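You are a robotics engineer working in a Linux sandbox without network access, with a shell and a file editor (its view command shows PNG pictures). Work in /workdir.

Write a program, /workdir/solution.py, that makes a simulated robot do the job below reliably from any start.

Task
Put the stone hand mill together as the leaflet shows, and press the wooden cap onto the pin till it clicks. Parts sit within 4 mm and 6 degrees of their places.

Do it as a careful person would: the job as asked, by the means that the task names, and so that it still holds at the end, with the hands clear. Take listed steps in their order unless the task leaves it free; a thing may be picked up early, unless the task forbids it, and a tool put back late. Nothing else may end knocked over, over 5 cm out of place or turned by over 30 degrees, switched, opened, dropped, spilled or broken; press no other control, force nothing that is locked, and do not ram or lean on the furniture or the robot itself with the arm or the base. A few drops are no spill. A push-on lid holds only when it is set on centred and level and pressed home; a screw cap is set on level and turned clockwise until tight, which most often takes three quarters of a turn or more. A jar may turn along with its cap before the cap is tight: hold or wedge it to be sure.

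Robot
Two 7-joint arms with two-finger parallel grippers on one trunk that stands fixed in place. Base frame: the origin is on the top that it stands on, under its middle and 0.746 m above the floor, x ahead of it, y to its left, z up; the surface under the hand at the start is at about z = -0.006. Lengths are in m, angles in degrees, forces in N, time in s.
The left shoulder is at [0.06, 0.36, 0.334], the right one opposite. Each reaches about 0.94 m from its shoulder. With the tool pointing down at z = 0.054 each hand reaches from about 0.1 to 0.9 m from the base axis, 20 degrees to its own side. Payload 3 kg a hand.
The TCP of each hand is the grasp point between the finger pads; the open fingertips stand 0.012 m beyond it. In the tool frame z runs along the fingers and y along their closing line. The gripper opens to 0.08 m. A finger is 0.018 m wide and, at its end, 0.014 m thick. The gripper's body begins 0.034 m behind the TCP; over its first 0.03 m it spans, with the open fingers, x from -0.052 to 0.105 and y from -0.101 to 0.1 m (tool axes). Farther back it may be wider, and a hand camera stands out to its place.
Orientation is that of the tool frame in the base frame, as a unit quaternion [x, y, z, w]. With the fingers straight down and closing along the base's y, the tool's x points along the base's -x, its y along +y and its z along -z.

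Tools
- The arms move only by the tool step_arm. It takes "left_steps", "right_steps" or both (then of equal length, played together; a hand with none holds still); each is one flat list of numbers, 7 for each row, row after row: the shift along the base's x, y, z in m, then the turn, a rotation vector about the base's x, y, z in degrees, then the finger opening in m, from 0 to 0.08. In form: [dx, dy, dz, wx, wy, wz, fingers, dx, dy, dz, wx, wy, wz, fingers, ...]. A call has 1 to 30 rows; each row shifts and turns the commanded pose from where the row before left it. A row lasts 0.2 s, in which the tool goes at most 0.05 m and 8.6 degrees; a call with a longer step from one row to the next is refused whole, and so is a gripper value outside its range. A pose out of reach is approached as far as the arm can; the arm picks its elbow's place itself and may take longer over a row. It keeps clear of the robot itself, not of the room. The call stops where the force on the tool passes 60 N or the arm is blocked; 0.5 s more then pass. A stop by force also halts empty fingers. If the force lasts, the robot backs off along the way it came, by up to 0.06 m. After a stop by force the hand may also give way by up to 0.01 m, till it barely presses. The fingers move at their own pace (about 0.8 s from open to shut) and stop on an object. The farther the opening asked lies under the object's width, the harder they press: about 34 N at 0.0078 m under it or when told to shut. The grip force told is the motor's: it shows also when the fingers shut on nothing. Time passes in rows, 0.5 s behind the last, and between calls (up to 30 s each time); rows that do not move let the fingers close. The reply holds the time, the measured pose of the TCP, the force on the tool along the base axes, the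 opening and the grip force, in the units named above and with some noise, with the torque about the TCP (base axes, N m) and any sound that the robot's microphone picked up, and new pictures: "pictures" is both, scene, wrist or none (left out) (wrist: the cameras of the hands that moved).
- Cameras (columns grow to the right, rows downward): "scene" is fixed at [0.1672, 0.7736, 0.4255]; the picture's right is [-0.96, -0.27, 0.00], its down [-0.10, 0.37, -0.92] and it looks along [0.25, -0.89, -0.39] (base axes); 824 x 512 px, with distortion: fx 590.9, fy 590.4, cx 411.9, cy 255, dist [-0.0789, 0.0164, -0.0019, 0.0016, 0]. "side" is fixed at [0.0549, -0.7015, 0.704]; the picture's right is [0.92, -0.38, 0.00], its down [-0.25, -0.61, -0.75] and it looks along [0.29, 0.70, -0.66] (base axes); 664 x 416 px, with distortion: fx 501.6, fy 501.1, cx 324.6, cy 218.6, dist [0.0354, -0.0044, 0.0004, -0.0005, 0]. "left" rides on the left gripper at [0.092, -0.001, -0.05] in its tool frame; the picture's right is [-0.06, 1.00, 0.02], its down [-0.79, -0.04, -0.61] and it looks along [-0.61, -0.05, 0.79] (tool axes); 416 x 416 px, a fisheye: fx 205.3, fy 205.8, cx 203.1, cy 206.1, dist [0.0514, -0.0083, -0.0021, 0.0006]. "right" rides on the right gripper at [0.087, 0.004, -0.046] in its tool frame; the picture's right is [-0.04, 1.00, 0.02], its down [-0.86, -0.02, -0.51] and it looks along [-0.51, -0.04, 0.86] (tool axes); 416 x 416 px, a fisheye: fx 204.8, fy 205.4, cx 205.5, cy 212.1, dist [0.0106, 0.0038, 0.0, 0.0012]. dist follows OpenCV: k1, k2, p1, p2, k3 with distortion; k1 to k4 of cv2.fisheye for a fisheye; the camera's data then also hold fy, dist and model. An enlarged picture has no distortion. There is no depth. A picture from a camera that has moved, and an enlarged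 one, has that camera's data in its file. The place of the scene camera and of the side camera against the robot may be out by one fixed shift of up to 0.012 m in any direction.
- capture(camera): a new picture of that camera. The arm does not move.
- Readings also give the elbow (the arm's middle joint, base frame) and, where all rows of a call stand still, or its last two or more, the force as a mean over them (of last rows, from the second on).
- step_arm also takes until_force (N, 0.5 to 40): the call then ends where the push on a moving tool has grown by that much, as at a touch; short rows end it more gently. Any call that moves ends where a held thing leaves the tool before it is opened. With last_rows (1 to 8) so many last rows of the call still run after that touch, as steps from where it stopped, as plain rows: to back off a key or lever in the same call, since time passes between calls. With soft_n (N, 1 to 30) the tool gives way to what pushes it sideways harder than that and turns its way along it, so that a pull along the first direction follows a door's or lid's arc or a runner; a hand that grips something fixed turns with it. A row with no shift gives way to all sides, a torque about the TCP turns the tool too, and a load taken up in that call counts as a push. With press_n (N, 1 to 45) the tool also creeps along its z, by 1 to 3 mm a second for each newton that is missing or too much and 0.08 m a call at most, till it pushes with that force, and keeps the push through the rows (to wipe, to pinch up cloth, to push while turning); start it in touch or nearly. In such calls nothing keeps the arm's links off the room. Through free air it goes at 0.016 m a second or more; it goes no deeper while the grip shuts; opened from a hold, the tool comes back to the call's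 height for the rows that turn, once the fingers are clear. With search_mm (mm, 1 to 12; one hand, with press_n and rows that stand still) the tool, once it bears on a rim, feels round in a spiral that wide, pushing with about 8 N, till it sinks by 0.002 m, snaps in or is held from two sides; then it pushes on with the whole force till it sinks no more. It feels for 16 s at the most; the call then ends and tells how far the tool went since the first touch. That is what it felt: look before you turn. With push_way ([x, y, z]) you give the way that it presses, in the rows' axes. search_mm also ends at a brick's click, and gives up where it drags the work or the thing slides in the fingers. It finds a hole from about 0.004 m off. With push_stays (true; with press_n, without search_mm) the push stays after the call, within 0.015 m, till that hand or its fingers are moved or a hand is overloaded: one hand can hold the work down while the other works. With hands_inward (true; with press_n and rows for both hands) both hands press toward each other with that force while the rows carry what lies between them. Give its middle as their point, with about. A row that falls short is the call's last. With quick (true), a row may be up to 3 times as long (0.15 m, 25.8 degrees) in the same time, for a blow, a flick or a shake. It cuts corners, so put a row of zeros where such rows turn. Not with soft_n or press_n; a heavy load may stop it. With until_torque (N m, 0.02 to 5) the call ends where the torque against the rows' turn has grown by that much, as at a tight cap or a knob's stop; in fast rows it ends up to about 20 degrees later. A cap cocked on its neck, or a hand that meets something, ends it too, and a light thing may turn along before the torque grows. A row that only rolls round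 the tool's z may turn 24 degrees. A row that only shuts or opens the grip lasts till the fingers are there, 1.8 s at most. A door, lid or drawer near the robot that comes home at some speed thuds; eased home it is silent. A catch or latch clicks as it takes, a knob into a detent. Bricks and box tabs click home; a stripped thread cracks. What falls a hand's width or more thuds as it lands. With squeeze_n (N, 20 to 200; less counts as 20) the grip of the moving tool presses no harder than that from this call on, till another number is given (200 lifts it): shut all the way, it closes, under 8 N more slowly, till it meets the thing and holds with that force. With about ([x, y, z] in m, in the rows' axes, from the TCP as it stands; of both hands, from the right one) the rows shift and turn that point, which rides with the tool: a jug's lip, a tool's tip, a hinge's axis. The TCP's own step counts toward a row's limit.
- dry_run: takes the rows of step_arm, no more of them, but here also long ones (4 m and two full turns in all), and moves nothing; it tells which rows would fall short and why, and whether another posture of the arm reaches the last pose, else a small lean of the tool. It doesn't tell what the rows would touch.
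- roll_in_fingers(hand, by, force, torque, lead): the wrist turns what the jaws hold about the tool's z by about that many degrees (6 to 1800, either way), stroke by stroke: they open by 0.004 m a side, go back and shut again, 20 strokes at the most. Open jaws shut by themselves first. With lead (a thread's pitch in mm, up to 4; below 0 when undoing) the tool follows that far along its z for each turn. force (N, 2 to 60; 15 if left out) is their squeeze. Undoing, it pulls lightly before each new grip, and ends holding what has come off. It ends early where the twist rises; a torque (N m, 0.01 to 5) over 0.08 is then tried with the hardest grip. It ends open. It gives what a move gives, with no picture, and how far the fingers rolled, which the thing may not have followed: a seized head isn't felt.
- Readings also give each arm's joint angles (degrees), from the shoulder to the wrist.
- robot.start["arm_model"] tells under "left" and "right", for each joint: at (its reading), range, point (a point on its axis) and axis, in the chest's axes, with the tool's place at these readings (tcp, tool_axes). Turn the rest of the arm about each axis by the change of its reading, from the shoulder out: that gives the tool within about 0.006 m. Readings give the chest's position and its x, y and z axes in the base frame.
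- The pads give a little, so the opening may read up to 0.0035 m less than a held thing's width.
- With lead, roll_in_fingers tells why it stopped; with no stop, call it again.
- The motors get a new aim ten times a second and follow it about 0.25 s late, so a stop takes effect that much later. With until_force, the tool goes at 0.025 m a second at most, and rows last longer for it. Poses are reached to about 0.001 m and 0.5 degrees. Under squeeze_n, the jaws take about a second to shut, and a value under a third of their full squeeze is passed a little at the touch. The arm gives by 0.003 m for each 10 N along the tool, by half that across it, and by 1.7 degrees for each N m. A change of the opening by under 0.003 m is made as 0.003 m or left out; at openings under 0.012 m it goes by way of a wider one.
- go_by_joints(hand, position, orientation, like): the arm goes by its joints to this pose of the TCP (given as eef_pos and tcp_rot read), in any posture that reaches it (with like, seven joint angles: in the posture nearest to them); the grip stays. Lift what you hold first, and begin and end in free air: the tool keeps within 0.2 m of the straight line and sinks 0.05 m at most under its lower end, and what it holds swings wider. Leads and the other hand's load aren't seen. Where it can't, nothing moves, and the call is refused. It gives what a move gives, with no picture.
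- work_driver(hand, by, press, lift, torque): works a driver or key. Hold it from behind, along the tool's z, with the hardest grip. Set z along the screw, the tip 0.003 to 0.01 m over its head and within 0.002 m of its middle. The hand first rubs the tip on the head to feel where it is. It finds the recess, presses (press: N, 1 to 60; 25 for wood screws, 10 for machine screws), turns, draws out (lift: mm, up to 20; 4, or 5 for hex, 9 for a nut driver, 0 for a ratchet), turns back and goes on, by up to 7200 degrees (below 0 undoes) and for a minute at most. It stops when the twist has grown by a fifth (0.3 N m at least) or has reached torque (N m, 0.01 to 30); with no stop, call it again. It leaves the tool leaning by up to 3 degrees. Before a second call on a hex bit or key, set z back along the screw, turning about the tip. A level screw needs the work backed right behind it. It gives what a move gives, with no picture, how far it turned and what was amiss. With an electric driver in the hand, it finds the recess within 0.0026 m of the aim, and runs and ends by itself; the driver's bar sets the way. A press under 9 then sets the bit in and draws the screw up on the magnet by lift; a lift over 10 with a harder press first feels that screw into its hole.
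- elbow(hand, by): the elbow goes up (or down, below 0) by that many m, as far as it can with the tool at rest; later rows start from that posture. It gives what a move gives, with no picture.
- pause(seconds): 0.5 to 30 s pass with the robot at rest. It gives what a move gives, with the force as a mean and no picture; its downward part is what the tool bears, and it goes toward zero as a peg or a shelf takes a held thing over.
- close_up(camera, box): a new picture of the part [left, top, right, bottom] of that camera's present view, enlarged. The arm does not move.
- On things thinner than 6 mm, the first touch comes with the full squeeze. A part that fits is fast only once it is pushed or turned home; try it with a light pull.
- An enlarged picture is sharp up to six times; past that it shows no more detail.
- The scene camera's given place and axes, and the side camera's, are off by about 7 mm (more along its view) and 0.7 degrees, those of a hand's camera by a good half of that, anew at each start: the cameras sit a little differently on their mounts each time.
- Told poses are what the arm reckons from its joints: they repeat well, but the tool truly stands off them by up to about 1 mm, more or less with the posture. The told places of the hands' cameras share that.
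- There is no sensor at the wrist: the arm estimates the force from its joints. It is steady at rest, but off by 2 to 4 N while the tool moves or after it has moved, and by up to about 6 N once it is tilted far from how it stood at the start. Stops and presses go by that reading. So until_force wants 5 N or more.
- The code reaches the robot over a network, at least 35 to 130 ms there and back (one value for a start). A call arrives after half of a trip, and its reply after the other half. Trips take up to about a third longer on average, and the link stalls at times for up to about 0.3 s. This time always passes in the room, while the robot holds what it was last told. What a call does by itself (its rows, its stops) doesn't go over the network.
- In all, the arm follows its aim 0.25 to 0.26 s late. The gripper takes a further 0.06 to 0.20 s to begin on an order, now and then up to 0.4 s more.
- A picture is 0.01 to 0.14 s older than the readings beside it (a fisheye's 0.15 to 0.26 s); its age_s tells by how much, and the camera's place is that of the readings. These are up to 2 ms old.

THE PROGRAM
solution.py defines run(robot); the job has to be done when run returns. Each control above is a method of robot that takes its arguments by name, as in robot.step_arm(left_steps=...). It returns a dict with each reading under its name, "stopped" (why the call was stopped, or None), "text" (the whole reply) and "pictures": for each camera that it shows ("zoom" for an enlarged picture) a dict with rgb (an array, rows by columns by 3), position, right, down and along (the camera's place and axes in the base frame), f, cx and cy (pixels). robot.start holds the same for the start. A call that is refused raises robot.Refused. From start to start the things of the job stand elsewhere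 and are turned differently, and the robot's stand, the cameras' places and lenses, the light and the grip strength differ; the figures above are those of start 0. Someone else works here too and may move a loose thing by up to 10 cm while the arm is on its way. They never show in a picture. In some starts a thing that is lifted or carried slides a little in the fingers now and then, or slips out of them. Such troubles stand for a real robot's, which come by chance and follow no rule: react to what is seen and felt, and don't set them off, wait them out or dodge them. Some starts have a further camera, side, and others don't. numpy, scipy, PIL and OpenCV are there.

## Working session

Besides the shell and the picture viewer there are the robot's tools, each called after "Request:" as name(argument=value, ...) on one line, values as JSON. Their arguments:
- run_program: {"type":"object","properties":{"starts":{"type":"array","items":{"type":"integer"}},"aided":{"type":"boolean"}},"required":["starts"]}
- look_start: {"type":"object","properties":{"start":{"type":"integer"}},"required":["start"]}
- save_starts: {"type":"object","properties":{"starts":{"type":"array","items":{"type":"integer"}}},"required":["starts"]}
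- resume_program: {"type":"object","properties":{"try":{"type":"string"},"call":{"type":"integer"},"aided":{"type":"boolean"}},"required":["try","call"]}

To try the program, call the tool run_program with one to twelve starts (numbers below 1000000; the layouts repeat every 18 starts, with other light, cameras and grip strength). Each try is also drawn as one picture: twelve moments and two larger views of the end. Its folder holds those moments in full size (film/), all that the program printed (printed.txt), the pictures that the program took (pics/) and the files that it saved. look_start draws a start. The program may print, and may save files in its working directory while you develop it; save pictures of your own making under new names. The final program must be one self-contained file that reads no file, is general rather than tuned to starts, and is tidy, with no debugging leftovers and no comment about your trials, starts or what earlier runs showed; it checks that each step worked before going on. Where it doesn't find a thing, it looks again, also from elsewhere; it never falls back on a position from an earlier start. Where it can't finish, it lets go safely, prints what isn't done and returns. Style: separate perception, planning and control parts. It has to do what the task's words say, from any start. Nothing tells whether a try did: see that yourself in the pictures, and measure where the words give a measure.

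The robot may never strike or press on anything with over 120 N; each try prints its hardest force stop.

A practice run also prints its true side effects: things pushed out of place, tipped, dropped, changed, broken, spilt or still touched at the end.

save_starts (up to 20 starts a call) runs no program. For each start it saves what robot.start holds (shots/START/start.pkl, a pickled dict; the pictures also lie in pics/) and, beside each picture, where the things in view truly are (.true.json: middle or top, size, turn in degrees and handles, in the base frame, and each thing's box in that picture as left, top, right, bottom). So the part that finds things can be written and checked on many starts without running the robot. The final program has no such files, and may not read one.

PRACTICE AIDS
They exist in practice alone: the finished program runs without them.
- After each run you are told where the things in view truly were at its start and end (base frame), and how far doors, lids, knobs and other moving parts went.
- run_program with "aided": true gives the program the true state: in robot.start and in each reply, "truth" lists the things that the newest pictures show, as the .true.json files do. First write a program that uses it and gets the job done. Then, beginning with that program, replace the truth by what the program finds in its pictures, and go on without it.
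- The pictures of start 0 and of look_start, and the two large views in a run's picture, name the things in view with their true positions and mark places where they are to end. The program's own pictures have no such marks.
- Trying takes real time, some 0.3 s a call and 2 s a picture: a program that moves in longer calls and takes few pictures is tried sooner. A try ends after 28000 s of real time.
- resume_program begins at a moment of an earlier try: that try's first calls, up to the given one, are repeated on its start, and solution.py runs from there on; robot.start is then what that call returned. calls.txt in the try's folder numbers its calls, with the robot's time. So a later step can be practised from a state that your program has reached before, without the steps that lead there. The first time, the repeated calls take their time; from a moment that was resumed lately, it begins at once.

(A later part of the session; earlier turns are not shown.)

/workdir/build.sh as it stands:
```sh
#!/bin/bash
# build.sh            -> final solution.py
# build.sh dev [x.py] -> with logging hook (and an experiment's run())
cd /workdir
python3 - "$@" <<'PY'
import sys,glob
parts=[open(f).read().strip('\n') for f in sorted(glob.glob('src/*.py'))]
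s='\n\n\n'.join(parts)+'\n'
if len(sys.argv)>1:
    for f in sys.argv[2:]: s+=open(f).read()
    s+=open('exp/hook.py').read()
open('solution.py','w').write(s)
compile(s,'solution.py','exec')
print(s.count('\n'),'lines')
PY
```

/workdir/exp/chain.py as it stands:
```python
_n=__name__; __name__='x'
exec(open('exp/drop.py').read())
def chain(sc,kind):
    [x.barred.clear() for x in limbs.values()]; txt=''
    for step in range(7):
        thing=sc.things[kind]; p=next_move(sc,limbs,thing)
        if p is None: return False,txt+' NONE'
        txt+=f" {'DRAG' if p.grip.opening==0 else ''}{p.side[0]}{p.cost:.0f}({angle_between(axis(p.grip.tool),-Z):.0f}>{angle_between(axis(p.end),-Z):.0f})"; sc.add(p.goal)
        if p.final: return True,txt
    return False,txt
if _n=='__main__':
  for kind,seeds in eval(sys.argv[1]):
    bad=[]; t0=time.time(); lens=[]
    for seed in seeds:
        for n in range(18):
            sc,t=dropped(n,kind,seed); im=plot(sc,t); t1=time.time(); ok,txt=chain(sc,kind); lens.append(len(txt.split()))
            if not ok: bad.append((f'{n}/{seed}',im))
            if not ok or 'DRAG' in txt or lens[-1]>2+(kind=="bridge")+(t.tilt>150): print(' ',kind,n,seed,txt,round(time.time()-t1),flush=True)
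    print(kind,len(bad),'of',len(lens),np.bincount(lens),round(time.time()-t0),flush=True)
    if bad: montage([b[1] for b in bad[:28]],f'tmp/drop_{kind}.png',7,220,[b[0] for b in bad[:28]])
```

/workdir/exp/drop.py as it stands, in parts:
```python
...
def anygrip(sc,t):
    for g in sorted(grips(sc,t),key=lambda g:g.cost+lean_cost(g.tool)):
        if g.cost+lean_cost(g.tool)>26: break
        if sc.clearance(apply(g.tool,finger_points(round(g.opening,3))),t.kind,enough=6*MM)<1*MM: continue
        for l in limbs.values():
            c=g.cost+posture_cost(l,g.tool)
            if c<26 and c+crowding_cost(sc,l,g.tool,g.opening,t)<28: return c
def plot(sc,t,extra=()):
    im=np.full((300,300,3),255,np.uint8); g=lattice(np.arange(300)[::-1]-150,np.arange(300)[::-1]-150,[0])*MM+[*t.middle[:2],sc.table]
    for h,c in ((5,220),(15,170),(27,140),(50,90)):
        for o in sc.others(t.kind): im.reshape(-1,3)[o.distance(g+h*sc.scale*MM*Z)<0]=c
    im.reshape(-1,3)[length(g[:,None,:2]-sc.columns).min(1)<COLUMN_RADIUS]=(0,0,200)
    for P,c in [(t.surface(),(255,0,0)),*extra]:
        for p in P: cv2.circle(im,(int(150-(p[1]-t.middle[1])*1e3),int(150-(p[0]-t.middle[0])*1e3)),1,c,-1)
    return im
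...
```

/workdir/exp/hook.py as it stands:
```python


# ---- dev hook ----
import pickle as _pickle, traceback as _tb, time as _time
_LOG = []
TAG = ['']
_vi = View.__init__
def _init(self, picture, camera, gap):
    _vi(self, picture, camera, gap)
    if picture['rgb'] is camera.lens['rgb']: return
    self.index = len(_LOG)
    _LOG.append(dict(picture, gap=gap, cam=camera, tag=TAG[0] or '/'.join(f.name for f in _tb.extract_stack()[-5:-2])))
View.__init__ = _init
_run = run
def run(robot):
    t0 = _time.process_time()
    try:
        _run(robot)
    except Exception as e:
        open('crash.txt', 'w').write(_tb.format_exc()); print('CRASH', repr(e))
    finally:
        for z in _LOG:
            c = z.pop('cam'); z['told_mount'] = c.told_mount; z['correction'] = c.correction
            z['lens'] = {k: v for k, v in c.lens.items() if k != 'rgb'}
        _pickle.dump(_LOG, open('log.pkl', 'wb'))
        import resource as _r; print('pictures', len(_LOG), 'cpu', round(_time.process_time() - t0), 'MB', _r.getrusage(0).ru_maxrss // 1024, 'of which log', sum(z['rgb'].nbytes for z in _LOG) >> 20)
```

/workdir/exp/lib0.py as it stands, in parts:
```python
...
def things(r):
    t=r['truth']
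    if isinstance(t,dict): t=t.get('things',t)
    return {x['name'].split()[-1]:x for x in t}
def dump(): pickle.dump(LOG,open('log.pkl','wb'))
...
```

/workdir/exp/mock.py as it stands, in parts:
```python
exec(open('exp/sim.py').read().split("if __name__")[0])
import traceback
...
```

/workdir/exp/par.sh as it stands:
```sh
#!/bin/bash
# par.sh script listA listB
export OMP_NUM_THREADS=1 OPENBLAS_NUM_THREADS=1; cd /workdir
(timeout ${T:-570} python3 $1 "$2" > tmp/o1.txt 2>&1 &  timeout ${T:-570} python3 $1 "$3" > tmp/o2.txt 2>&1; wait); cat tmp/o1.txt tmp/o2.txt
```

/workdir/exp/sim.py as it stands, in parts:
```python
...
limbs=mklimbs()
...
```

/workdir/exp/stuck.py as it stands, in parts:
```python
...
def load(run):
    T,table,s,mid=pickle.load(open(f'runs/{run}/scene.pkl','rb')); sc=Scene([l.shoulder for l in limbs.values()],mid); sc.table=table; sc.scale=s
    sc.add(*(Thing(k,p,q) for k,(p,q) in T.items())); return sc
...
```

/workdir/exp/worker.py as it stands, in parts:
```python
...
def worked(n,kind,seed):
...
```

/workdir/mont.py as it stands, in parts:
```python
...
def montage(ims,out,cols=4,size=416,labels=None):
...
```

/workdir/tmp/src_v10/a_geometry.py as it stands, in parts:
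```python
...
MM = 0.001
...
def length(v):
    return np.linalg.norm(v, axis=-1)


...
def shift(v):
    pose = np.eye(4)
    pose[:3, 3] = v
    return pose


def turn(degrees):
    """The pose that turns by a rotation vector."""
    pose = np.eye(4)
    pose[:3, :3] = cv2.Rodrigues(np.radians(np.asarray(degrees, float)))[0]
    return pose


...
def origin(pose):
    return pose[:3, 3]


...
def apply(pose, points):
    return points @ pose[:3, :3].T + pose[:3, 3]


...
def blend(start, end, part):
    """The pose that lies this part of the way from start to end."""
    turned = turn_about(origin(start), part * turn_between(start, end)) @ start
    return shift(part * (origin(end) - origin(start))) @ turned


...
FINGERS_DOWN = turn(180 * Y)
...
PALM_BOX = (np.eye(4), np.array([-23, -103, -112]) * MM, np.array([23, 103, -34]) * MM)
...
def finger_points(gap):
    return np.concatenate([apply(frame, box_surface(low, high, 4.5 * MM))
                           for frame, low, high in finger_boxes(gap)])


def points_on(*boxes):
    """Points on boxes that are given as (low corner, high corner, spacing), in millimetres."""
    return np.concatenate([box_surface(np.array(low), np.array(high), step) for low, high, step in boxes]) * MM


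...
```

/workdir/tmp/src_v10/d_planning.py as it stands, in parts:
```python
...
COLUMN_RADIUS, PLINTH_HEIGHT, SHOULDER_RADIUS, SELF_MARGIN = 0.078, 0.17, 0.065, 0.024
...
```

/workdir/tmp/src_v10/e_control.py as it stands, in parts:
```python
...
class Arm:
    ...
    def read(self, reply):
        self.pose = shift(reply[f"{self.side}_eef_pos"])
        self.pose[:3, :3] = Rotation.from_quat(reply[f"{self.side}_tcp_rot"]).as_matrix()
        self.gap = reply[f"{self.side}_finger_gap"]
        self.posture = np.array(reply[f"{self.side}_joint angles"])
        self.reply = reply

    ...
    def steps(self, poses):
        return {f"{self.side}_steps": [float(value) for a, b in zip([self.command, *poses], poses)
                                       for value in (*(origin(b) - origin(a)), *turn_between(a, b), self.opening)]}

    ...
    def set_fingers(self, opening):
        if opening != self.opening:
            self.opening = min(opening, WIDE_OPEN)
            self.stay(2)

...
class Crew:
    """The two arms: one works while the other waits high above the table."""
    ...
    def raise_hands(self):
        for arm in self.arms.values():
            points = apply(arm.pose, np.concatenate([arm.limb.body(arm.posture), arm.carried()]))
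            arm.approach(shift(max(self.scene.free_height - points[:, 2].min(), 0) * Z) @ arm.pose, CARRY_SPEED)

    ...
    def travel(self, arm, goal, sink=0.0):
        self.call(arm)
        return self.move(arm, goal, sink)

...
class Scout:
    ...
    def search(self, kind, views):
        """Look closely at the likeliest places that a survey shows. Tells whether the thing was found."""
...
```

```bash
cd /workdir && cat > tmp/w1.py <<'EOF'
__name__='y'
exec(open('exp/worker.py').read())
exec(open('exp/stuck.py').read().split("def margins")[1].join(["def margins",""]).split("if __name__")[0])
ims=[];L=[(8,0),(11,0),(1,1),(1,2),(1,3),(6,3),(8,3),(8,4),(11,4),(8,5)]
for n,seed in L:
    sc,t=worked(n,'cap',seed); ims.append(plot(sc,t))
montage(ims,'tmp/m.png',5,300,[str(x) for x in L])
for n,seed in eval(sys.argv[1]):
    sc,t=worked(n,'cap',seed); print(n,seed,t.middle,t.tilt,sc.midline,'base',sc.things['base'].middle,'handle',sc.things['handle'].middle,round(sc.things['handle'].tilt),flush=True)
    print('  anygrip',anygrip(sc,t)); h=sc.things.pop('handle'); print('  without handle',anygrip(sc,t),chain(sc,'cap'),flush=True)
EOF
exp/par.sh tmp/w1.py "[(8,0),(11,0),(1,1),(1,2),(1,3)]" "[(6,3),(8,3),(8,4),(11,4),(8,5)]"
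```

```text
8 0 [ 0.1601 -0.4137  0.0038] 0.0 -0.033 base [ 0.355  -0.033   0.0231] handle [ 0.279 -0.252  0.052] 0
  anygrip None
  without handle None (False, ' NONE')
11 0 [ 0.1075 -0.2542  0.0053] 0.0 0.01 base [0.294  0.01   0.0238] handle [ 0.356 -0.317  0.051] 0
  anygrip None
  without handle None (False, ' NONE')
1 1 [ 0.1681 -0.3421  0.0099] 0.0 0.097 base [0.354  0.097  0.0279] handle [ 0.25  -0.26   0.045] 0
  anygrip None
  without handle None (False, ' NONE')
1 2 [ 0.2084 -0.2918  0.0099] 0.0 0.097 base [0.354  0.097  0.0279] handle [ 0.25  -0.26   0.045] 0
  anygrip None
  without handle 4.645487634426573 (True, ' l9(33>33)')
1 3 [ 0.1696 -0.3173  0.0099] 0.0 0.097 base [0.354  0.097  0.0279] handle [ 0.25  -0.26   0.045] 0
  anygrip None
  without handle None (False, ' NONE')
6 3 [ 0.1759 -0.3196  0.0032] 0.0 -0.027 base [ 0.351  -0.027   0.0199] handle [ 0.435  -0.235   0.0357] 0
  anygrip None
  without handle None (False, ' NONE')
8 3 [ 0.1632 -0.3405  0.0038] 0.0 -0.033 base [ 0.355  -0.033   0.0231] handle [ 0.279 -0.252  0.052] 0
  anygrip None
  without handle None (False, ' NONE')
8 4 [ 0.2078 -0.2918  0.0038] 0.0 -0.033 base [ 0.355  -0.033   0.0231] handle [ 0.279 -0.252  0.052] 0
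  anygrip None
  without handle 4.915249805129296 (True, ' l8(22>22)')
11 4 [ 0.203  -0.3626  0.0053] 0.0 0.01 base [0.294  0.01   0.0238] handle [ 0.356 -0.317  0.051] 0
  anygrip None
  without handle 10.37175420138427 (True, ' r14(44>44)')
8 5 [ 0.179  -0.3479  0.0038] 0.0 -0.033 base [ 0.355  -0.033   0.0231] handle [ 0.279 -0.252  0.052] 0
  anygrip None
  without handle None (False, ' NONE')
```

View /workdir/tmp/m.png

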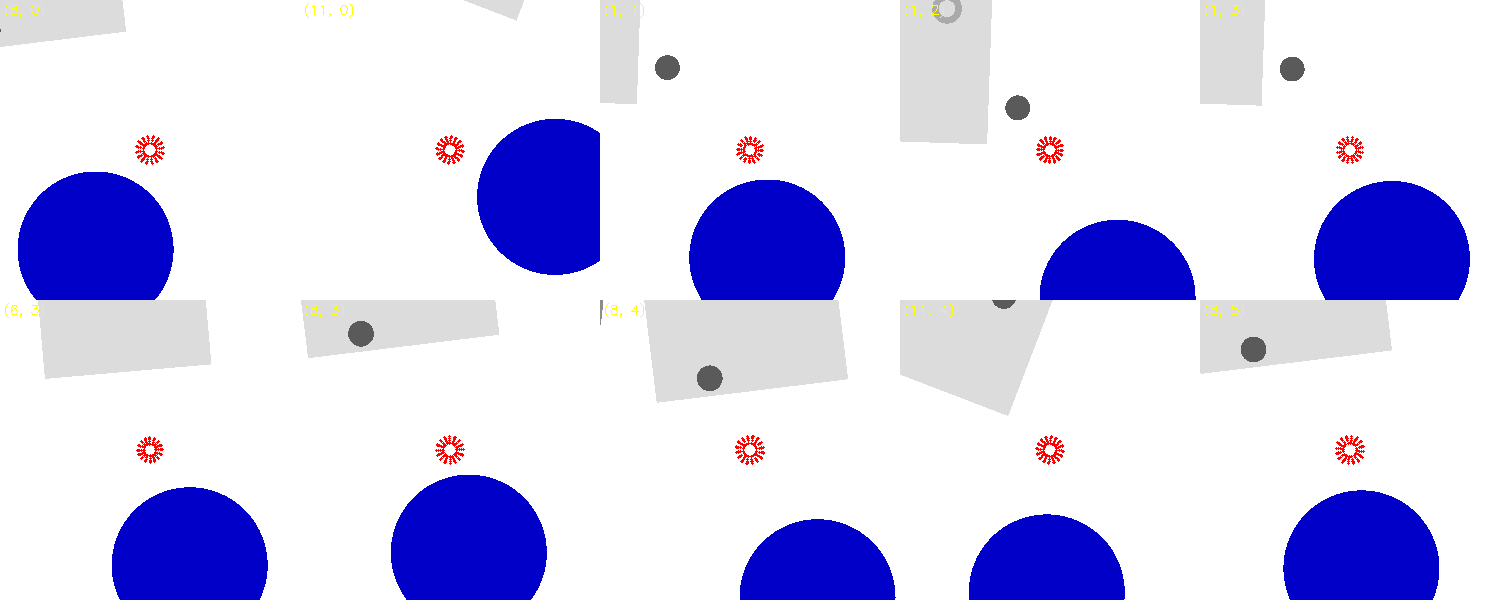

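```bash
cd /workdir; ls exp tmp | head -150; grep -l "dry_run" exp/*.py tmp/*.py
```

```text
exp:
absent.py
aid.py
cal.py
chain.py
cover.py
drop.py
dropper.py
e1.py
e10.py
e11.py
e12.py
e13.py
e14.py
e15.py
e16.py
e2.py
e3.py
e4.py
e5.py
e6.py
e7.py
e8.py
e9.py
hook.py
k1.py
k10.py
k11.py
k12.py
k13.py
k14.py
k15.py
k16.py
k17.py
k18.py
k2.py
k3.py
k4.py
k5.py
k6.py
k7.py
k8.py
k9.py
lay.py
leaf.py
lib0.py
meas.py
meas2.py
mkresume.py
mock.py
mock2.py
off.py
par.sh
pics.py
pole.py
probe_col.py
room.py
shape.py
shape2.py
show.py
sim.py
stuck.py
t1.py
t2.py
t3.py
trace.py
unused.py
worker.py

tmp:
a.png
b.png
b108.py
b115.py
c2.py
c2_2.png
c2_3.png
c3.py
c4.py
chain.txt
cov.py
cover_g.txt
drop_bridge.png
drop_cap.png
drop_handle.png
drop_pin.png
drops.py
e1.py
e2.py
e3.py
e4.py
e5.py
e6.py
ed1.py
ed2.py
ed3.py
ed4.py
ed5.py
ed6.py
ed7.py
ed8.py
few.py
final_v10.py
final_v6.py
final_v8.py
final_v9.py
fix0.pkl
h1.py
hd.pkl
m.png
m1.png
m2.png
mem.py
moves.py
o.txt
o1.txt
o2.txt
resume.py
rk.py
sc0.png
sc1.png
sc2.png
slips.py
src_015
src_v1
src_v10
src_v2
src_v3
src_v4
src_v5
src_v6
src_v7
src_v8
src_v9
stuck0.png
stuck1.png
t.py
v.py
w1.py
exp/e1.py
exp/e10.py
exp/e2.py
exp/probe_col.py
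exp/trace.py
```

```bash
cd /workdir && cat exp/probe_col.py; cat exp/trace.py; cat tmp/moves.py; cat exp/e10.py | head -60; grep -rl "probe_col\|COLPROBE" runs/*/solution.py | head
```

```text
def run(robot):
    crew = Crew(robot); arm = crew.arms['left']; sc = crew.scene
    sh = crew.limbs['right'].shoulder; print(sh)
    crew.raise_hands(); arm.set_fingers(0.036)
    print(crew.travel(arm, shift([0.3, -0.15, 0.33]) @ turn(-60 * Z) @ FINGERS_DOWN))
    said = False
    for ang in (90, 60, 45, 20):
        out = apply(turn(ang * Z), X)
        for lean, yaw in ((40, 0), (40, 180), (15, 180)):
            line = f'ang {ang} lean {lean} yaw {yaw}:'
            for r in (0.12, 0.135, 0.15, 0.165, 0.18):
                p = sh * (X + Y) + r * out
                R = turn(lean * np.cross(Z, out)) @ turn((ang - yaw) * Z) @ FINGERS_DOWN
                poses = [blend(arm.command, shift(p + 0.06 * out + 0.14 * Z) @ R, k) for k in (0.33, 0.66, 1)] + [shift(p + z * Z) @ R for z in np.arange(0.12, -0.001, -0.01)]
                t = robot.dry_run(**arm.steps(poses))['text']
                m = re.search(r'[Rr]ows? (\d+)', t) if 'short' in t else None
                line += f' {r}:' + (f'z{120 - 10 * (int(m.group(1)) - 4)}' if m else 'ok')
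                if m and int(m.group(1)) > 5 and not said: print(t[:500]); said = True
            print(line)


# ---- dev trace ----
import re as _re, time as _time
np.set_printoptions(suppress=True, linewidth=200, precision=1)
_T = open('trace.txt', 'w')
_CLK = [0, 0]
def _say(*a): print(f'[{_CLK[0]:.0f}s c{_CLK[1]} p{len(_LOG) - 1}]', *a, file=_T, flush=True)
def _d(t):
    if isinstance(t, Thing): return f"{t.kind}({t.middle * 1e3} y{heading(t.pose[:3, 0]):.0f} t{t.tilt:.1f} q{t.score:.2f})"
    if isinstance(t, Plan): return f"Plan({t.side} cost {t.cost:.1f} grip {t.grip.cost:.1f} lean {angle_between(axis(t.grip.tool), -Z):.0f}>{angle_between(axis(t.end), -Z):.0f} {'final' if t.final else 'stage' if t.grip.opening else 'DRAG'} -> {_d(t.goal)})"
    if isinstance(t, Arm): return t.side
    if isinstance(t, list) and t and isinstance(t[0], Thing): return ' '.join(_d(x) for x in t)
    if isinstance(t, (str, bool, np.bool_, float, type(None))): return str(t)
    return '.'
def _wrap(owner, name, before=False):
    f = owner[name] if isinstance(owner, dict) else getattr(owner, name)
    def g(*a, **k):
        if before: _say('>', name, *[x for x in map(_d, a) if x != '.'])
        t0 = _time.process_time(); r = f(*a, **k)
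        if not before and not any(fr.name == 'identify' for fr in _tb.extract_stack()):
            _say(' ', name, _d(r), f'{_time.process_time() - t0:.1f}s')
            for x in a:
                for v in (x if isinstance(x, list) else [x]):
                    if isinstance(v, View) and isinstance(r, Thing): _LOG[v.index].setdefault('fits', []).append((r.kind, r.pose, r.scale, r.score))
        return r
    if isinstance(owner, dict): owner[name] = g
    else: setattr(owner, name, g)
for _n in ('identify', 'refine', 'candidates', 'measure_base', 'find_board', 'find_held', 'track'):
    if _n in globals(): _wrap(globals(), _n)
for _c in (Scout, Fitter):
    for _n in list(vars(_c)):
        if _n in ('workable', 'choose'): _wrap(_c, _n)
        elif not _n.startswith('_') and _n not in ('aim', 'go', 'way_in', 'close_views', 'confirm', 'check_load', 'inspect'): _wrap(_c, _n, True)
_order = Arm.order
def _p(self, control, goal, **o):
    start = origin(self.command).copy(); t0 = self.reply['clock']
    try: _order(self, control, goal, **o)
    except self.robot.Refused as e: _say('!! refused', e); raise
    finally:
        r = self.reply; _CLK[0] = r['clock']; like = o.get('like')
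        o = {k: v for k, v in o.items() if k in ('until_force', 'press_n', 'search_mm')}
        extra = ' '.join(l for l in r['text'].split('\n') if not l.startswith(('left', 'right', 'chest', 'clock', 'truth', 'stops so')))
        asked = (start if goal is None else origin(goal)) - start; err = origin(self.pose) - start - asked
        q = self.posture * self.limb.signs; sw = np.degrees(np.arcsin((turn(q[0] * Z) @ turn(q[1] * Y) @ turn(q[2] * Z))[2, 1]))
        if like: o = f'J {r["clock"] - t0:.1f}s dq {np.abs(self.posture - like).max():.0f} {np.round(self.posture).astype(int)}'
        _say('   ', self.side[0], o or '', 'ask', asked * 1e3, 'err', err * 1e3, 'z', round(self.pose[2, 3] * 1e3, 1), 'F', np.array(r[self.side + '_wrist_force']), 'gap', round(self.gap * 1e3, 1), f'SWIVEL {sw:.0f}' if abs(sw) > 18 else '', extra.replace('the force on the tool changed by as much as was asked', 'force').split('; the commanded')[0][:230])
Arm.order = _p
_look = Arm.look
def _l(self, *a):
    v = _look(self, *a); _LOG[v.index]['arm_pose'] = self.pose; return v
Arm.look = _l
_ci = Crew.__init__
class _Counting:
    def __init__(s, r): s._r = r; s.q = {}
    def __getattr__(s, n):
        x = getattr(s._r, n)
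        if n in ('start', 'Refused'): return x
        def g(**k):
            _CLK[1] += 1; r = x(**k)
            if n == 'dry_run' and 'fall short' in r['text']: _say('    dry:', r['text'][:5], r['text'].split('(', 1)[1][:110].replace('\n', ' '), s.q.get(r['text'].split()[0]))
            for sd in ('left', 'right'):
                if sd + '_joint angles' in r: s.q[sd] = np.round(r[sd + '_joint angles']).astype(int).tolist()
            return r
        return g
Crew.__init__ = lambda self, robot: _ci(self, _Counting(robot))
Trouble.__init__ = lambda self, m: (_say('!!', m), Exception.__init__(self, m))[1]
_rep = Job.report
def _report(self):
    _pickle.dump(({k: (t.pose, t.scale) for k, t in self.scene.things.items()}, self.scene.table, self.scene.scale, self.scene.midline), open('scene.pkl', 'wb')); _rep(self)
Job.report = _report
import glob,re,numpy as np
num=r'\[\s*(-?[\d.]+)\s+(-?[\d.]+)\s+(-?[\d.]+)\s*\]'
for f in sorted(glob.glob('runs/0[34]*/trace.txt')):
    L=open(f).read().split('\n')
    for i,l in enumerate(L):
        m=re.search(r'!! the (\w+) is no longer',l)
        if not m: continue
        k=m.group(1); g=[x for x in L[:i] if '> grasp' in x or '> pick' in x]
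        n=[x for x in L[i:] if ('> grasp' in x or '> pick' in x) and k+'(' in x]
        if not g or not n: continue
        a,b=(np.array(re.search(num,x.split(k+'(')[1]).groups(),float) for x in (g[-1],n[0]))
        print(f[5:17],k,a.round(),b.round(),int(np.linalg.norm(b-a)),end=' | ')


def run(robot):
    np.set_printoptions(suppress=True, linewidth=200, precision=2, floatmode='fixed')
    F = open('out.txt', 'w')
    def say(*a): print(*a, file=F, flush=True)
    crew = Crew(robot); R, L = crew.arms['right'], crew.arms['left']
    crew.raise_hands(); crew.call(R)
    def limit(arm, lead, poses):
        lead = lead[::-1][::max(len(lead) // 5 + 1, 1)][::-1]
        r = robot.dry_run(**arm.steps(lead + poses))
        t = r['text']
        m = re.search(r'row (\d+): ([^;]*);[^;]*;([^)]*)', t)
        if not m: return len(poses), 'ok', r
        why = m.group(2).replace('the arm would meet', '').replace(' at its end (1 is at the shoulder)', '').replace("the robot's ", '')
        return int(m.group(1)) - 1 - len(lead), why.strip(), r
    rs = np.arange(0.33, 0.095, -0.01)
    first = True
    for z in (0.01, 0.07, 0.14):
        for twist in (0, 45, 90, 180, -90):
            row = []
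            for lean in (0, 10, 20, 30, 40, 50):
                poses = [shift([0.06 + r, -0.36, z]) @ turn(lean * Y) @ turn(twist * Z) @ FINGERS_DOWN for r in rs]
                i, why, r = limit(R, R.limb.between(R.pose, poses[0]), poses)
                if first: say({k: v for k, v in r.items()}); first = False
                row.append(f"L{lean}:{rs[i - 1] if i > 0 else 9:.2f} {why}")
            say('z', z, 'tw', twist, ' | '.join(row))
    xs = np.arange(0.33, 0.095, -0.01)
    parks = {'fwd': shift([0.44, -0.36, 0.58]) @ FINGERS_DOWN,
             'right30': shift([0.06 + 0.33, -0.36 - 0.12, 0.66]) @ turn(-20 * Z) @ FINGERS_DOWN,
             'left': shift([0.06 + 0.2, -0.36 + 0.3, 0.72]) @ turn(56 * Z) @ FINGERS_DOWN}
    for name, park in parks.items():
        R.follow(R.limb.between(R.pose, park), 0.2)
        say(name, R.reply['right_joint angles'], R.reply['right_elbow'], R.reply['stopped'])
        for yaw in (-45, -90, -135, -180):
            row = []
            for y in (-0.08, -0.2, -0.27, -0.33, -0.39):
                poses = [shift([x, y, 0.01]) @ turn(yaw * Z) @ FINGERS_DOWN for x in xs]
                i, why, r = limit(L, L.limb.between(L.pose, shift([0.4, 0.1, 0.1]) @ FINGERS_DOWN) + L.limb.between(shift([0.4, 0.1, 0.1]) @ FINGERS_DOWN, poses[0]), poses)
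                row.append(f"y{y}:{xs[i - 1] if i > 0 else 9:.2f} {why}")
            say('  yaw', yaw, ' | '.join(row))
```

```bash
cd /workdir && ls runs | tr '\n' ' ' | fold -w 220 | head -30; ls runs/050_start134/film
```

```text
002_start5 004_start0 005_start0 006_start0 007_start15 007_start2 007_start20 007_start27 007_start9 008_start15 008_start2 009_start13 009_start17 010_start18 010_start23 010_start9 011_start19 011_start21 011_start22 
011_start24 011_start25 011_start27 011_start28 011_start29 011_start30 011_start31 011_start32 011_start35 012_start18 013_start18 014_start18 015_start18 015_start19 015_start20 017_start19 017_start20 017_start21 017_
start22 017_start23 017_start24 018_start10 019_start11 020_start20 020_start21 020_start23 021_start20 021_start21 021_start23 022_start21 022_start22 022_start23 022_start25 022_start28 022_start31 023_start23 024_star
t23 025_start23 026_start23 027_start24 027_start27 027_start28 027_start30 027_start31 027_start35 028_start24 029_start54 029_start55 029_start56 029_start62 029_start65 029_start68 029_start69 029_start70 030_start54 
030_start62 030_start68 030_start72 030_start73 030_start75 030_start76 030_start79 031_start62 032_start62 033_start62 034_start62 034_start75 034_start78 034_start80 034_start81 034_start82 035_start0 035_start2 035_st
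art5 035_start9 036_start10 036_start11 036_start13 036_start15 036_start17 036_start2 037_start100 037_start101 037_start102 037_start103 037_start104 037_start105 037_start106 037_start107 037_start78 037_start81 038_s
tart108 038_start109 038_start110 038_start111 038_start112 038_start113 038_start114 038_start115 038_start116 038_start117 038_start118 038_start119 039_start114 040_start100 040_start101 040_start102 040_start103 040_
start106 040_start107 040_start108 040_start109 040_start110 040_start111 040_start112 040_start115 041_start106 042_start106 043_start100 044_start101 045_start104 045_start105 045_start107 045_start109 045_start111 045
_start113 045_start115 045_start117 045_start118 045_start119 046_start120 046_start121 046_start122 046_start123 046_start124 046_start125 046_start126 046_start127 046_start128 046_start129 046_start130 046_start131 04
7_start131 048_start131 049_start101 049_start113 049_start131 049_start5 050_start132 050_start133 050_start134 050_start135 050_start136 050_start137 050_start138 050_start139 050_start140 050_start141 050_start142 050
_start143 00_0s.png
01_34s.png
02_94s.png
03_168s.png
04_234s.png
05_387s.png
06_529s.png
07_812s.png
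08_953s.png
09_1120s.png
10_1386s.png
11_1594s.png
```

```bash
cd /workdir && cat > exp/probe2.py <<'EOF'


def run(robot):
    import pickle
    crew = Crew(robot); sh = crew.limbs['right'].shoulder
    crew.raise_hands(); out_rows = []
    for side, angs, hover in (('left', (50, 15), shift([0.33, -0.15, 0.33]) @ turn(-60 * Z) @ FINGERS_DOWN), ('right', (20,), shift([0.36, -0.3, 0.33]) @ FINGERS_DOWN)):
        arm = crew.arms[side]; arm.set_fingers(0.036)
        print(crew.travel(arm, hover))
        for ang in angs:
            out = apply(turn(ang * Z), X)
            for lean in (0, 20, 35):
                for yaw in range(0, 360, 15):
                    R = turn(lean * np.cross(Z, out)) @ turn((ang - yaw) * Z) @ FINGERS_DOWN
                    rs = np.arange(0.24, 0.08, -0.006)
                    far = shift(sh * (X + Y) + 0.26 * out + 0.02 * Z) @ R
                    poses = [blend(arm.command, far, k) for k in (0.33, 0.66, 1)] + [shift(sh * (X + Y) + r * out + 0.015 * Z) @ R for r in rs]
                    t = robot.dry_run(**arm.steps(poses[:30]))['text']
                    out_rows.append((side, ang, lean, yaw, poses, t))
    pickle.dump((sh, out_rows), open('probe.pkl', 'wb'))
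EOF
./build.sh dev exp/probe2.py
```

```text
2272 lines
```

Request:
run_program(starts=[134])

```text
start 134: the program ran to its end; ended at 47 s after 227 calls; force stops 0; side effects: none; picture: runs/051_start134/film.png
truly, at the start (base frame, m): stone mill base middle [0.355, -0.033, 0.023], turned -94.0 degrees; steel pivot pin middle [0.404, -0.229, 0.038], turned 27.0 degrees; upper millstone middle [0.3, 0.205, 0.018], turned 104.0 degrees; wooden bridge middle [0.326, -0.417, 0.001], turned 170.0 degrees; wooden mill handle middle [0.278, -0.252, 0.052], turned 58.0 degrees; wooden pin cap middle [0.235, -0.361, 0.004], turned 167.0 degrees; hand mill leaflet middle [0.616, 0.004, 0.124], turned -84.0 degrees; beech socket board middle [0.362, -0.283, 0.005], turned -83.0 degrees; square beech board middle [0.275, 0.187, -0.003], turned -86.0 degrees
truly, at the end (base frame, m): stone mill base middle [0.355, -0.033, 0.023], turned -94.0 degrees; steel pivot pin middle [0.404, -0.229, 0.038], turned 27.0 degrees; upper millstone middle [0.3, 0.205, 0.018], turned 104.0 degrees; wooden bridge middle [0.326, -0.417, 0.001], turned 170.0 degrees; wooden mill handle middle [0.278, -0.252, 0.052], turned 58.0 degrees; wooden pin cap middle [0.235, -0.361, 0.004], turned 167.0 degrees; beech socket board middle [0.362, -0.283, 0.005], turned -83.0 degrees
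True
True
pictures 0 cpu 1 MB 108 of which log 0
```

```bash
cd /workdir && ./build.sh && cat > tmp/p2.py <<'EOF'
__name__='y'
exec(open('exp/sim.py').read())
sh,rows=pickle.load(open('runs/051_start134/probe.pkl','rb'))
print(rows[3][-1][:700])
l=limbs['left']; boxes={'palm':points_on((PALM_BOX[1] / MM, PALM_BOX[2] / MM, 11)),'plug':points_on(((-53, -19, -88), (-28, 19, -48), 11)),'fl':points_on(((-48, -85, -165), (48, 85, -112), 25)),'wr':points_on(((-50, -50, -290), (50, 50, -165), 25)),'cam':l.camera_body,'fing':finger_points(0.036)}
for side,ang,lean,yaw,poses,t in rows:
    m=re.search(r'row (\d+): ([^;]*)',t)
    if not m: print(side,ang,lean,yaw,'ok'); continue
    i=int(m.group(1))-1
    if i<4: continue
    p=poses[i-1]; cl={k:(length(apply(p,v)[:,:2]-sh[:2]).min()-COLUMN_RADIUS)*1e3 for k,v in boxes.items()}
    print(side[0],ang,lean,yaw,'r',round(length(origin(p)[:2]-sh[:2])*1e3),' '.join(f'{k}{v:.0f}' for k,v in cl.items()),m.group(2).replace('the arm would meet','')[:50])
EOF
python3 tmp/p2.py
```

```text
2226 lines
left hand would fall short: row 17, 18, 19, 20, 21, 22, 23, 24, 25, 26, 27, 28, 29, 30 (row 17: the arm would meet the robot's body; short by 0.006 m and 0.0 degrees; no clear posture reaches the last pose from here)
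l 50 0 0 r 216 palm115 plug166 fl90 wr88 cam23 fing130  the robot's body
l 50 0 15 r 210 palm102 plug156 fl77 wr75 cam17 fing115  the robot's body
l 50 0 30 r 192 palm65 plug131 fl41 wr47 cam15 fing86  the robot's body
l 50 0 45 r 168 palm19 plug100 fl0 wr19 cam22 fing53  the robot's body
l 50 0 60 r 192 palm19 plug115 fl16 wr47 cam69 fing70  the robot's body
l 50 0 75 r 204 palm21 plug118 fl34 wr69 cam102 fing80  the robot's body
l 50 0 90 r 210 palm29 plug115 fl47 wr82 cam126 fing87  the robot's body
l 50 0 105 r 204 palm21 plug100 fl34 wr69 cam127 fing80  the robot's body
l 50 0 120 r 192 palm19 plug75 fl16 wr47 cam121 fing70  the robot's body
l 50 0 135 r 168 palm19 plug42 fl0 wr19 cam103 fing53  the robot's body
l 50 0 150 r 156 palm34 plug23 fl9 wr12 cam95 fing51  the robot's body
l 50 0 165 r 162 palm56 plug28 fl31 wr29 cam105 fing68  the robot's body
l 50 0 180 r 156 palm55 plug25 fl31 wr28 cam101 fing70  the robot's body
l 50 0 195 r 162 palm56 plug28 fl31 wr29 cam105 fing68  the robot's body
l 50 0 210 r 156 palm34 plug23 fl9 wr12 cam95 fing51  the robot's body
l 50 0 225 r 180 palm29 plug53 fl12 wr31 cam114 fing65  the robot's body
l 50 0 240 r 192 palm19 plug75 fl16 wr47 cam121 fing70  the robot's body
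l 50 0 255 r 204 palm21 plug100 fl34 wr69 cam127 fing80  the robot's body
l 50 0 270 r 204 palm23 plug109 fl41 wr76 cam120 fing81  the robot's body
l 50 0 285 r 204 palm21 plug118 fl34 wr69 cam107 fing80  the robot's body
l 50 0 330 r 234 palm102 plug173 fl80 wr89 cam58 fing127  the robot's body
l 50 0 345 r 210 palm102 plug156 fl77 wr75 cam19 fing115  the robot's body
l 50 20 0 r 186 palm98 plug151 fl102 wr117 cam15 fing96  the robot's body
l 50 20 15 r 180 palm86 plug141 fl89 wr104 cam9 fing84  the robot's body
l 50 20 30 r 168 palm58 plug123 fl59 wr83 cam13 fing65  the robot's body
l 50 20 45 r 150 palm18 plug98 fl25 wr62 cam24 fing41  the robot's body
l 50 20 60 r 174 palm18 plug113 fl43 wr89 cam70 fing61  the robot's body
l 50 20 75 r 186 palm21 plug117 fl60 wr110 cam101 fing72  the robot's body
l 50 20 90 r 186 palm23 plug109 fl66 wr117 cam121 fing73  the robot's body
l 50 20 105 r 186 palm21 plug100 fl60 wr110 cam132 fing72  the robot's body
l 50 20 120 r 168 palm13 plug71 fl37 wr83 cam120 fing55  the robot's body
l 50 20 135 r 150 palm18 plug43 fl25 wr62 cam107 fing41  the robot's body
l 50 20 150 r 138 palm32 plug25 fl31 wr54 cam100 fing36  the robot's body
l 50 20 165 r 144 palm51 plug30 fl54 wr69 cam109 fing49  the robot's body
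l 50 20 180 r 138 palm50 plug27 fl54 wr69 cam105 fing49  the robot's body
l 50 20 195 r 144 palm51 plug30 fl54 wr69 cam109 fing49  the robot's body
l 50 20 210 r 138 palm32 plug25 fl31 wr54 cam100 fing36  the robot's body
l 50 20 225 r 150 palm18 plug43 fl25 wr62 cam107 fing41  the robot's body
l 50 20 240 r 174 palm18 plug76 fl43 wr89 cam126 fing61  the robot's body
l 50 20 255 r 186 palm21 plug100 fl60 wr110 cam132 fing72  the robot's body
l 50 20 270 r 186 palm23 plug109 fl66 wr117 cam126 fing73  the robot's body
l 50 20 285 r 186 palm21 plug117 fl60 wr110 cam107 fing72  the robot's body
l 50 20 300 r 240 palm82 plug178 fl109 wr155 cam134 fing127 joint 7 at its end (1 is at the shoulder)
l 50 20 315 r 162 palm28 plug109 fl37 wr74 cam39 fing53  the other arm
l 50 20 330 r 168 palm58 plug123 fl59 wr83 cam17 fing65  the robot's body
l 50 20 345 r 180 palm86 plug141 fl89 wr104 cam11 fing84  the robot's body
l 50 35 0 r 156 palm79 plug128 fl103 wr132 cam9 fing65  the robot's body
l 50 35 15 r 156 palm74 plug125 fl98 wr126 cam9 fing60  the robot's body
l 50 35 30 r 144 palm50 plug108 fl70 wr106 cam12 fing42  the robot's body
l 50 35 45 r 132 palm19 plug90 fl44 wr91 cam27 fing24  the robot's body
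l 50 35 60 r 150 palm15 plug101 fl56 wr112 cam64 fing38  the robot's body
l 50 35 75 r 162 palm17 plug105 fl73 wr131 cam93 fing49  the robot's body
l 50 35 90 r 162 palm19 plug98 fl79 wr138 cam110 fing50  the robot's body
l 50 35 105 r 162 palm17 plug91 fl73 wr131 cam124 fing49  the robot's body
l 50 35 120 r 150 palm15 plug69 fl56 wr112 cam117 fing38  the robot's body
l 50 35 135 r 132 palm19 plug42 fl44 wr91 cam104 fing24  the robot's body
l 50 35 150 r 120 palm29 plug25 fl48 wr82 cam95 fing18  the robot's body
l 50 35 165 r 126 palm45 plug30 fl68 wr96 cam104 fing31  the robot's body
l 50 35 180 r 120 palm43 plug26 fl67 wr96 cam100 fing29  the robot's body
l 50 35 195 r 126 palm45 plug30 fl68 wr96 cam104 fing31  the robot's body
l 50 35 210 r 120 palm29 plug25 fl48 wr82 cam95 fing18  the robot's body
l 50 35 225 r 132 palm19 plug42 fl44 wr91 cam104 fing24  the robot's body
l 50 35 240 r 150 palm15 plug69 fl56 wr112 cam117 fing38  the robot's body
l 50 35 255 r 162 palm17 plug91 fl73 wr131 cam124 fing49  the robot's body
l 50 35 270 r 162 palm19 plug98 fl79 wr138 cam115 fing50  the robot's body
l 50 35 285 r 162 palm17 plug105 fl73 wr131 cam98 fing49  the robot's body
l 50 35 300 r 150 palm15 plug101 fl56 wr112 cam69 fing38  the robot's body
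l 50 35 315 r 132 palm19 plug90 fl44 wr91 cam32 fing24  the robot's body
l 50 35 330 r 144 palm50 plug108 fl70 wr106 cam16 fing42  the robot's body
l 50 35 345 r 156 palm74 plug125 fl98 wr126 cam11 fing60  the robot's body
l 15 0 0 r 210 palm109 plug160 fl84 wr82 cam17 fing124  the robot's body
l 15 0 15 r 210 palm102 plug156 fl77 wr75 cam17 fing115  the robot's body
l 15 0 30 r 198 palm71 plug137 fl46 wr53 cam20 fing92  the robot's body
l 15 0 45 r 168 palm19 plug100 fl0 wr19 cam22 fing53  the robot's body
l 15 0 60 r 192 palm19 plug115 fl16 wr47 cam69 fing70  the robot's body
l 15 0 75 r 204 palm21 plug118 fl34 wr69 cam102 fing80  the robot's body
l 15 0 90 r 210 palm29 plug115 fl47 wr82 cam126 fing87  the robot's body
l 15 0 105 r 204 palm21 plug100 fl34 wr69 cam127 fing80  the robot's body
l 15 0 120 r 192 palm19 plug75 fl16 wr47 cam121 fing70  the robot's body
l 15 0 135 r 168 palm19 plug42 fl0 wr19 cam103 fing53  the robot's body
l 15 0 150 r 156 palm34 plug23 fl9 wr12 cam95 fing51  the robot's body
l 15 0 165 r 156 palm50 plug22 fl25 wr23 cam99 fing62  the robot's body
l 15 0 180 r 156 palm55 plug25 fl31 wr28 cam101 fing70  the robot's body
l 15 0 195 r 156 palm50 plug22 fl25 wr23 cam99 fing62  the robot's body
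l 15 0 210 r 156 palm34 plug23 fl9 wr12 cam95 fing51  the robot's body
l 15 0 225 r 174 palm24 plug47 fl6 wr25 cam109 fing59  the robot's body
l 15 0 240 r 192 palm19 plug75 fl16 wr47 cam121 fing70  the robot's body
l 15 0 315 r 216 palm61 plug147 fl47 wr67 cam67 fing100  the other arm
l 15 0 330 r 192 palm65 plug131 fl41 wr47 cam19 fing86  the robot's body
l 15 0 345 r 210 palm102 plug156 fl77 wr75 cam19 fing115  the robot's body
l 15 20 0 r 180 palm92 plug145 fl96 wr111 cam9 fing90  the robot's body
l 15 20 15 r 180 palm86 plug141 fl89 wr104 cam9 fing84  the robot's body
l 15 20 30 r 168 palm58 plug123 fl59 wr83 cam13 fing65  the robot's body
l 15 20 45 r 144 palm13 plug92 fl20 wr56 cam20 fing35  the robot's body
l 15 20 60 r 168 palm13 plug107 fl37 wr83 cam65 fing55  the robot's body
l 15 20 75 r 180 palm15 plug111 fl54 wr104 cam96 fing66  the robot's body
l 15 20 90 r 186 palm23 plug109 fl66 wr117 cam121 fing73  the robot's body
l 15 20 105 r 180 palm15 plug95 fl54 wr104 cam126 fing66  the robot's body
l 15 20 120 r 168 palm13 plug71 fl37 wr83 cam120 fing55  the robot's body
l 15 20 135 r 150 palm18 plug43 fl25 wr62 cam107 fing41  the robot's body
l 15 20 150 r 138 palm32 plug25 fl31 wr54 cam100 fing36  the robot's body
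l 15 20 165 r 138 palm45 plug24 fl48 wr63 cam103 fing43  the robot's body
l 15 20 180 r 138 palm50 plug27 fl54 wr69 cam105 fing49  the robot's body
l 15 20 195 r 138 palm45 plug24 fl48 wr63 cam103 fing43  the robot's body
l 15 20 210 r 138 palm32 plug25 fl31 wr54 cam100 fing36  the robot's body
l 15 20 225 r 144 palm13 plug37 fl20 wr56 cam101 fing35  the robot's body
l 15 20 240 r 168 palm13 plug71 fl37 wr83 cam120 fing55  the robot's body
l 15 20 300 r 174 palm18 plug113 fl43 wr89 cam76 fing61  the robot's body
l 15 20 315 r 150 palm18 plug98 fl25 wr62 cam30 fing41  the robot's body
l 15 20 330 r 162 palm53 plug117 fl53 wr77 cam12 fing59  the robot's body
l 15 20 345 r 180 palm86 plug141 fl89 wr104 cam11 fing84  the robot's body
l 15 35 0 r 156 palm79 plug128 fl103 wr132 cam9 fing65  the robot's body
l 15 35 15 r 156 palm74 plug125 fl98 wr126 cam9 fing60  the robot's body
l 15 35 30 r 144 palm50 plug108 fl70 wr106 cam12 fing42  the robot's body
l 15 35 45 r 126 palm14 plug84 fl38 wr85 cam22 fing18  the robot's body
l 15 35 60 r 150 palm15 plug101 fl56 wr112 cam64 fing38  the robot's body
l 15 35 75 r 156 palm11 plug99 fl67 wr126 cam87 fing43  the robot's body
l 15 35 90 r 162 palm19 plug98 fl79 wr138 cam110 fing50  the robot's body
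l 15 35 105 r 162 palm17 plug91 fl73 wr131 cam124 fing49  the robot's body
l 15 35 120 r 150 palm15 plug69 fl56 wr112 cam117 fing38  the robot's body
l 15 35 135 r 132 palm19 plug42 fl44 wr91 cam104 fing24  the robot's body
l 15 35 150 r 120 palm29 plug25 fl48 wr82 cam95 fing18  the robot's body
l 15 35 165 r 120 palm39 plug24 fl62 wr90 cam98 fing25  the robot's body
l 15 35 180 r 120 palm43 plug26 fl67 wr96 cam100 fing29  the robot's body
l 15 35 195 r 120 palm39 plug24 fl62 wr90 cam98 fing25  the robot's body
l 15 35 210 r 120 palm29 plug25 fl48 wr82 cam95 fing18  the robot's body
l 15 35 225 r 126 palm14 plug36 fl38 wr85 cam98 fing18  the robot's body
l 15 35 240 r 150 palm15 plug69 fl56 wr112 cam117 fing38  the robot's body
l 15 35 285 r 186 palm41 plug129 fl97 wr155 cam120 fing73 joint 7 at its end (1 is at the shoulder)
l 15 35 300 r 150 palm15 plug101 fl56 wr112 cam69 fing38  the robot's body
l 15 35 315 r 132 palm19 plug90 fl44 wr91 cam32 fing24  the robot's body
l 15 35 330 r 138 palm45 plug102 fl64 wr100 cam11 fing36  the robot's body
l 15 35 345 r 150 palm69 plug119 fl92 wr120 cam5 fing54  the robot's body
r 20 0 0 r 210 palm109 plug160 fl84 wr82 cam17 fing124  the robot's body
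r 20 0 15 r 210 palm102 plug156 fl77 wr75 cam17 fing115  the robot's body
r 20 0 30 r 192 palm65 plug131 fl41 wr47 cam15 fing86  the robot's body
r 20 0 45 r 174 palm24 plug105 fl6 wr25 cam27 fing59  the robot's body
r 20 0 60 r 192 palm19 plug115 fl16 wr47 cam69 fing70  the robot's body
r 20 0 75 r 204 palm21 plug118 fl34 wr69 cam102 fing80  the robot's body
r 20 0 90 r 204 palm23 plug109 fl41 wr76 cam120 fing81  the robot's body
r 20 0 105 r 204 palm21 plug100 fl34 wr69 cam127 fing80  the robot's body
r 20 0 120 r 192 palm19 plug75 fl16 wr47 cam121 fing70  the robot's body
r 20 0 135 r 180 palm29 plug53 fl12 wr31 cam114 fing65  the robot's body
r 20 0 150 r 156 palm34 plug23 fl9 wr12 cam95 fing51  the robot's body
r 20 0 165 r 156 palm50 plug22 fl25 wr23 cam99 fing62  the robot's body
r 20 0 180 r 156 palm55 plug25 fl31 wr28 cam101 fing70  the robot's body
r 20 0 225 r 186 palm34 plug59 fl18 wr37 cam120 fing71 joint 4, 7 at its end (1 is at the shoulder)
r 20 0 240 r 186 palm13 plug70 fl10 wr41 cam115 fing64  the robot's body
r 20 0 255 r 204 palm21 plug100 fl34 wr69 cam127 fing80  the robot's body
r 20 0 270 r 210 palm29 plug115 fl47 wr82 cam126 fing87  the robot's body
r 20 0 285 r 204 palm21 plug118 fl34 wr69 cam107 fing80  the robot's body
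r 20 0 300 r 192 palm19 plug115 fl16 wr47 cam75 fing70  the robot's body
r 20 0 315 r 168 palm19 plug100 fl0 wr19 cam28 fing53  the robot's body
r 20 0 330 r 192 palm65 plug131 fl41 wr47 cam19 fing86  the robot's body
r 20 0 345 r 210 palm102 plug156 fl77 wr75 cam19 fing115  the robot's body
r 20 20 0 r 192 palm104 plug157 fl108 wr123 cam21 fing102  the robot's body
r 20 20 15 r 192 palm98 plug153 fl100 wr116 cam21 fing96  the robot's body
r 20 20 30 r 168 palm58 plug123 fl59 wr83 cam13 fing65  the robot's body
r 20 20 45 r 150 palm18 plug98 fl25 wr62 cam24 fing41 joint 4 at its end (1 is at the shoulder)
r 20 20 60 r 168 palm13 plug107 fl37 wr83 cam65 fing55  the robot's body
r 20 20 75 r 180 palm15 plug111 fl54 wr104 cam96 fing66  the robot's body
r 20 20 90 r 180 palm17 plug103 fl60 wr111 cam115 fing67  the robot's body
r 20 20 105 r 180 palm15 plug95 fl54 wr104 cam126 fing66  the robot's body
r 20 20 120 r 168 palm13 plug71 fl37 wr83 cam120 fing55  the robot's body
r 20 20 135 r 150 palm18 plug43 fl25 wr62 cam107 fing41 joint 4 at its end (1 is at the shoulder)
r 20 20 150 r 156 palm47 plug43 fl48 wr71 cam117 fing53 joint 4 at its end (1 is at the shoulder)
r 20 20 165 r 150 palm57 plug36 fl60 wr75 cam115 fing55 joint 4 at its end (1 is at the shoulder)
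r 20 20 210 r 150 palm42 plug37 fl42 wr65 cam112 fing47 joint 4 at its end (1 is at the shoulder)
r 20 20 225 r 150 palm18 plug43 fl25 wr62 cam107 fing41 joint 4 at its end (1 is at the shoulder)
r 20 20 240 r 168 palm13 plug71 fl37 wr83 cam120 fing55  the robot's body
r 20 20 255 r 180 palm15 plug95 fl54 wr104 cam126 fing66  the robot's body
r 20 20 270 r 186 palm23 plug109 fl66 wr117 cam126 fing73  the robot's body
r 20 20 285 r 180 palm15 plug111 fl54 wr104 cam101 fing66  the robot's body
r 20 20 300 r 168 palm13 plug107 fl37 wr83 cam70 fing55  the robot's body
r 20 20 315 r 150 palm18 plug98 fl25 wr62 cam30 fing41 joint 4 at its end (1 is at the shoulder)
r 20 20 330 r 162 palm53 plug117 fl53 wr77 cam12 fing59  the robot's body
r 20 20 345 r 180 palm86 plug141 fl89 wr104 cam11 fing84  the robot's body
r 20 35 0 r 150 palm73 plug122 fl97 wr126 cam3 fing59  the robot's body
r 20 35 15 r 150 palm69 plug119 fl92 wr120 cam3 fing54  the robot's body
r 20 35 30 r 144 palm50 plug108 fl70 wr106 cam12 fing42  the robot's body
r 20 35 45 r 126 palm14 plug84 fl38 wr85 cam22 fing18  the robot's body
r 20 35 60 r 144 palm9 plug95 fl50 wr106 cam59 fing32  the robot's body
r 20 35 75 r 156 palm11 plug99 fl67 wr126 cam87 fing43  the robot's body
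r 20 35 90 r 162 palm19 plug98 fl79 wr138 cam110 fing50  the robot's body
r 20 35 105 r 162 palm17 plug91 fl73 wr131 cam124 fing49  the robot's body
r 20 35 120 r 150 palm15 plug69 fl56 wr112 cam117 fing38  the robot's body
r 20 35 135 r 132 palm19 plug42 fl44 wr91 cam104 fing24  the robot's body
r 20 35 150 r 120 palm29 plug25 fl48 wr82 cam95 fing18  the robot's body
r 20 35 165 r 120 palm39 plug24 fl62 wr90 cam98 fing25  the robot's body
r 20 35 210 r 120 palm29 plug25 fl48 wr82 cam95 fing18  the robot's body
r 20 35 225 r 126 palm14 plug36 fl38 wr85 cam98 fing18  the robot's body
r 20 35 240 r 144 palm9 plug63 fl50 wr106 cam111 fing32  the robot's body
r 20 35 255 r 156 palm11 plug86 fl67 wr126 cam118 fing43  the robot's body
r 20 35 270 r 162 palm19 plug98 fl79 wr138 cam115 fing50  the robot's body
r 20 35 285 r 162 palm17 plug105 fl73 wr131 cam98 fing49  the robot's body
r 20 35 300 r 150 palm15 plug101 fl56 wr112 cam69 fing38  the robot's body
r 20 35 315 r 132 palm19 plug90 fl44 wr91 cam32 fing24  the robot's body
r 20 35 330 r 138 palm45 plug102 fl64 wr100 cam11 fing36  the robot's body
r 20 35 345 r 150 palm69 plug119 fl92 wr120 cam5 fing54  the robot's body
```

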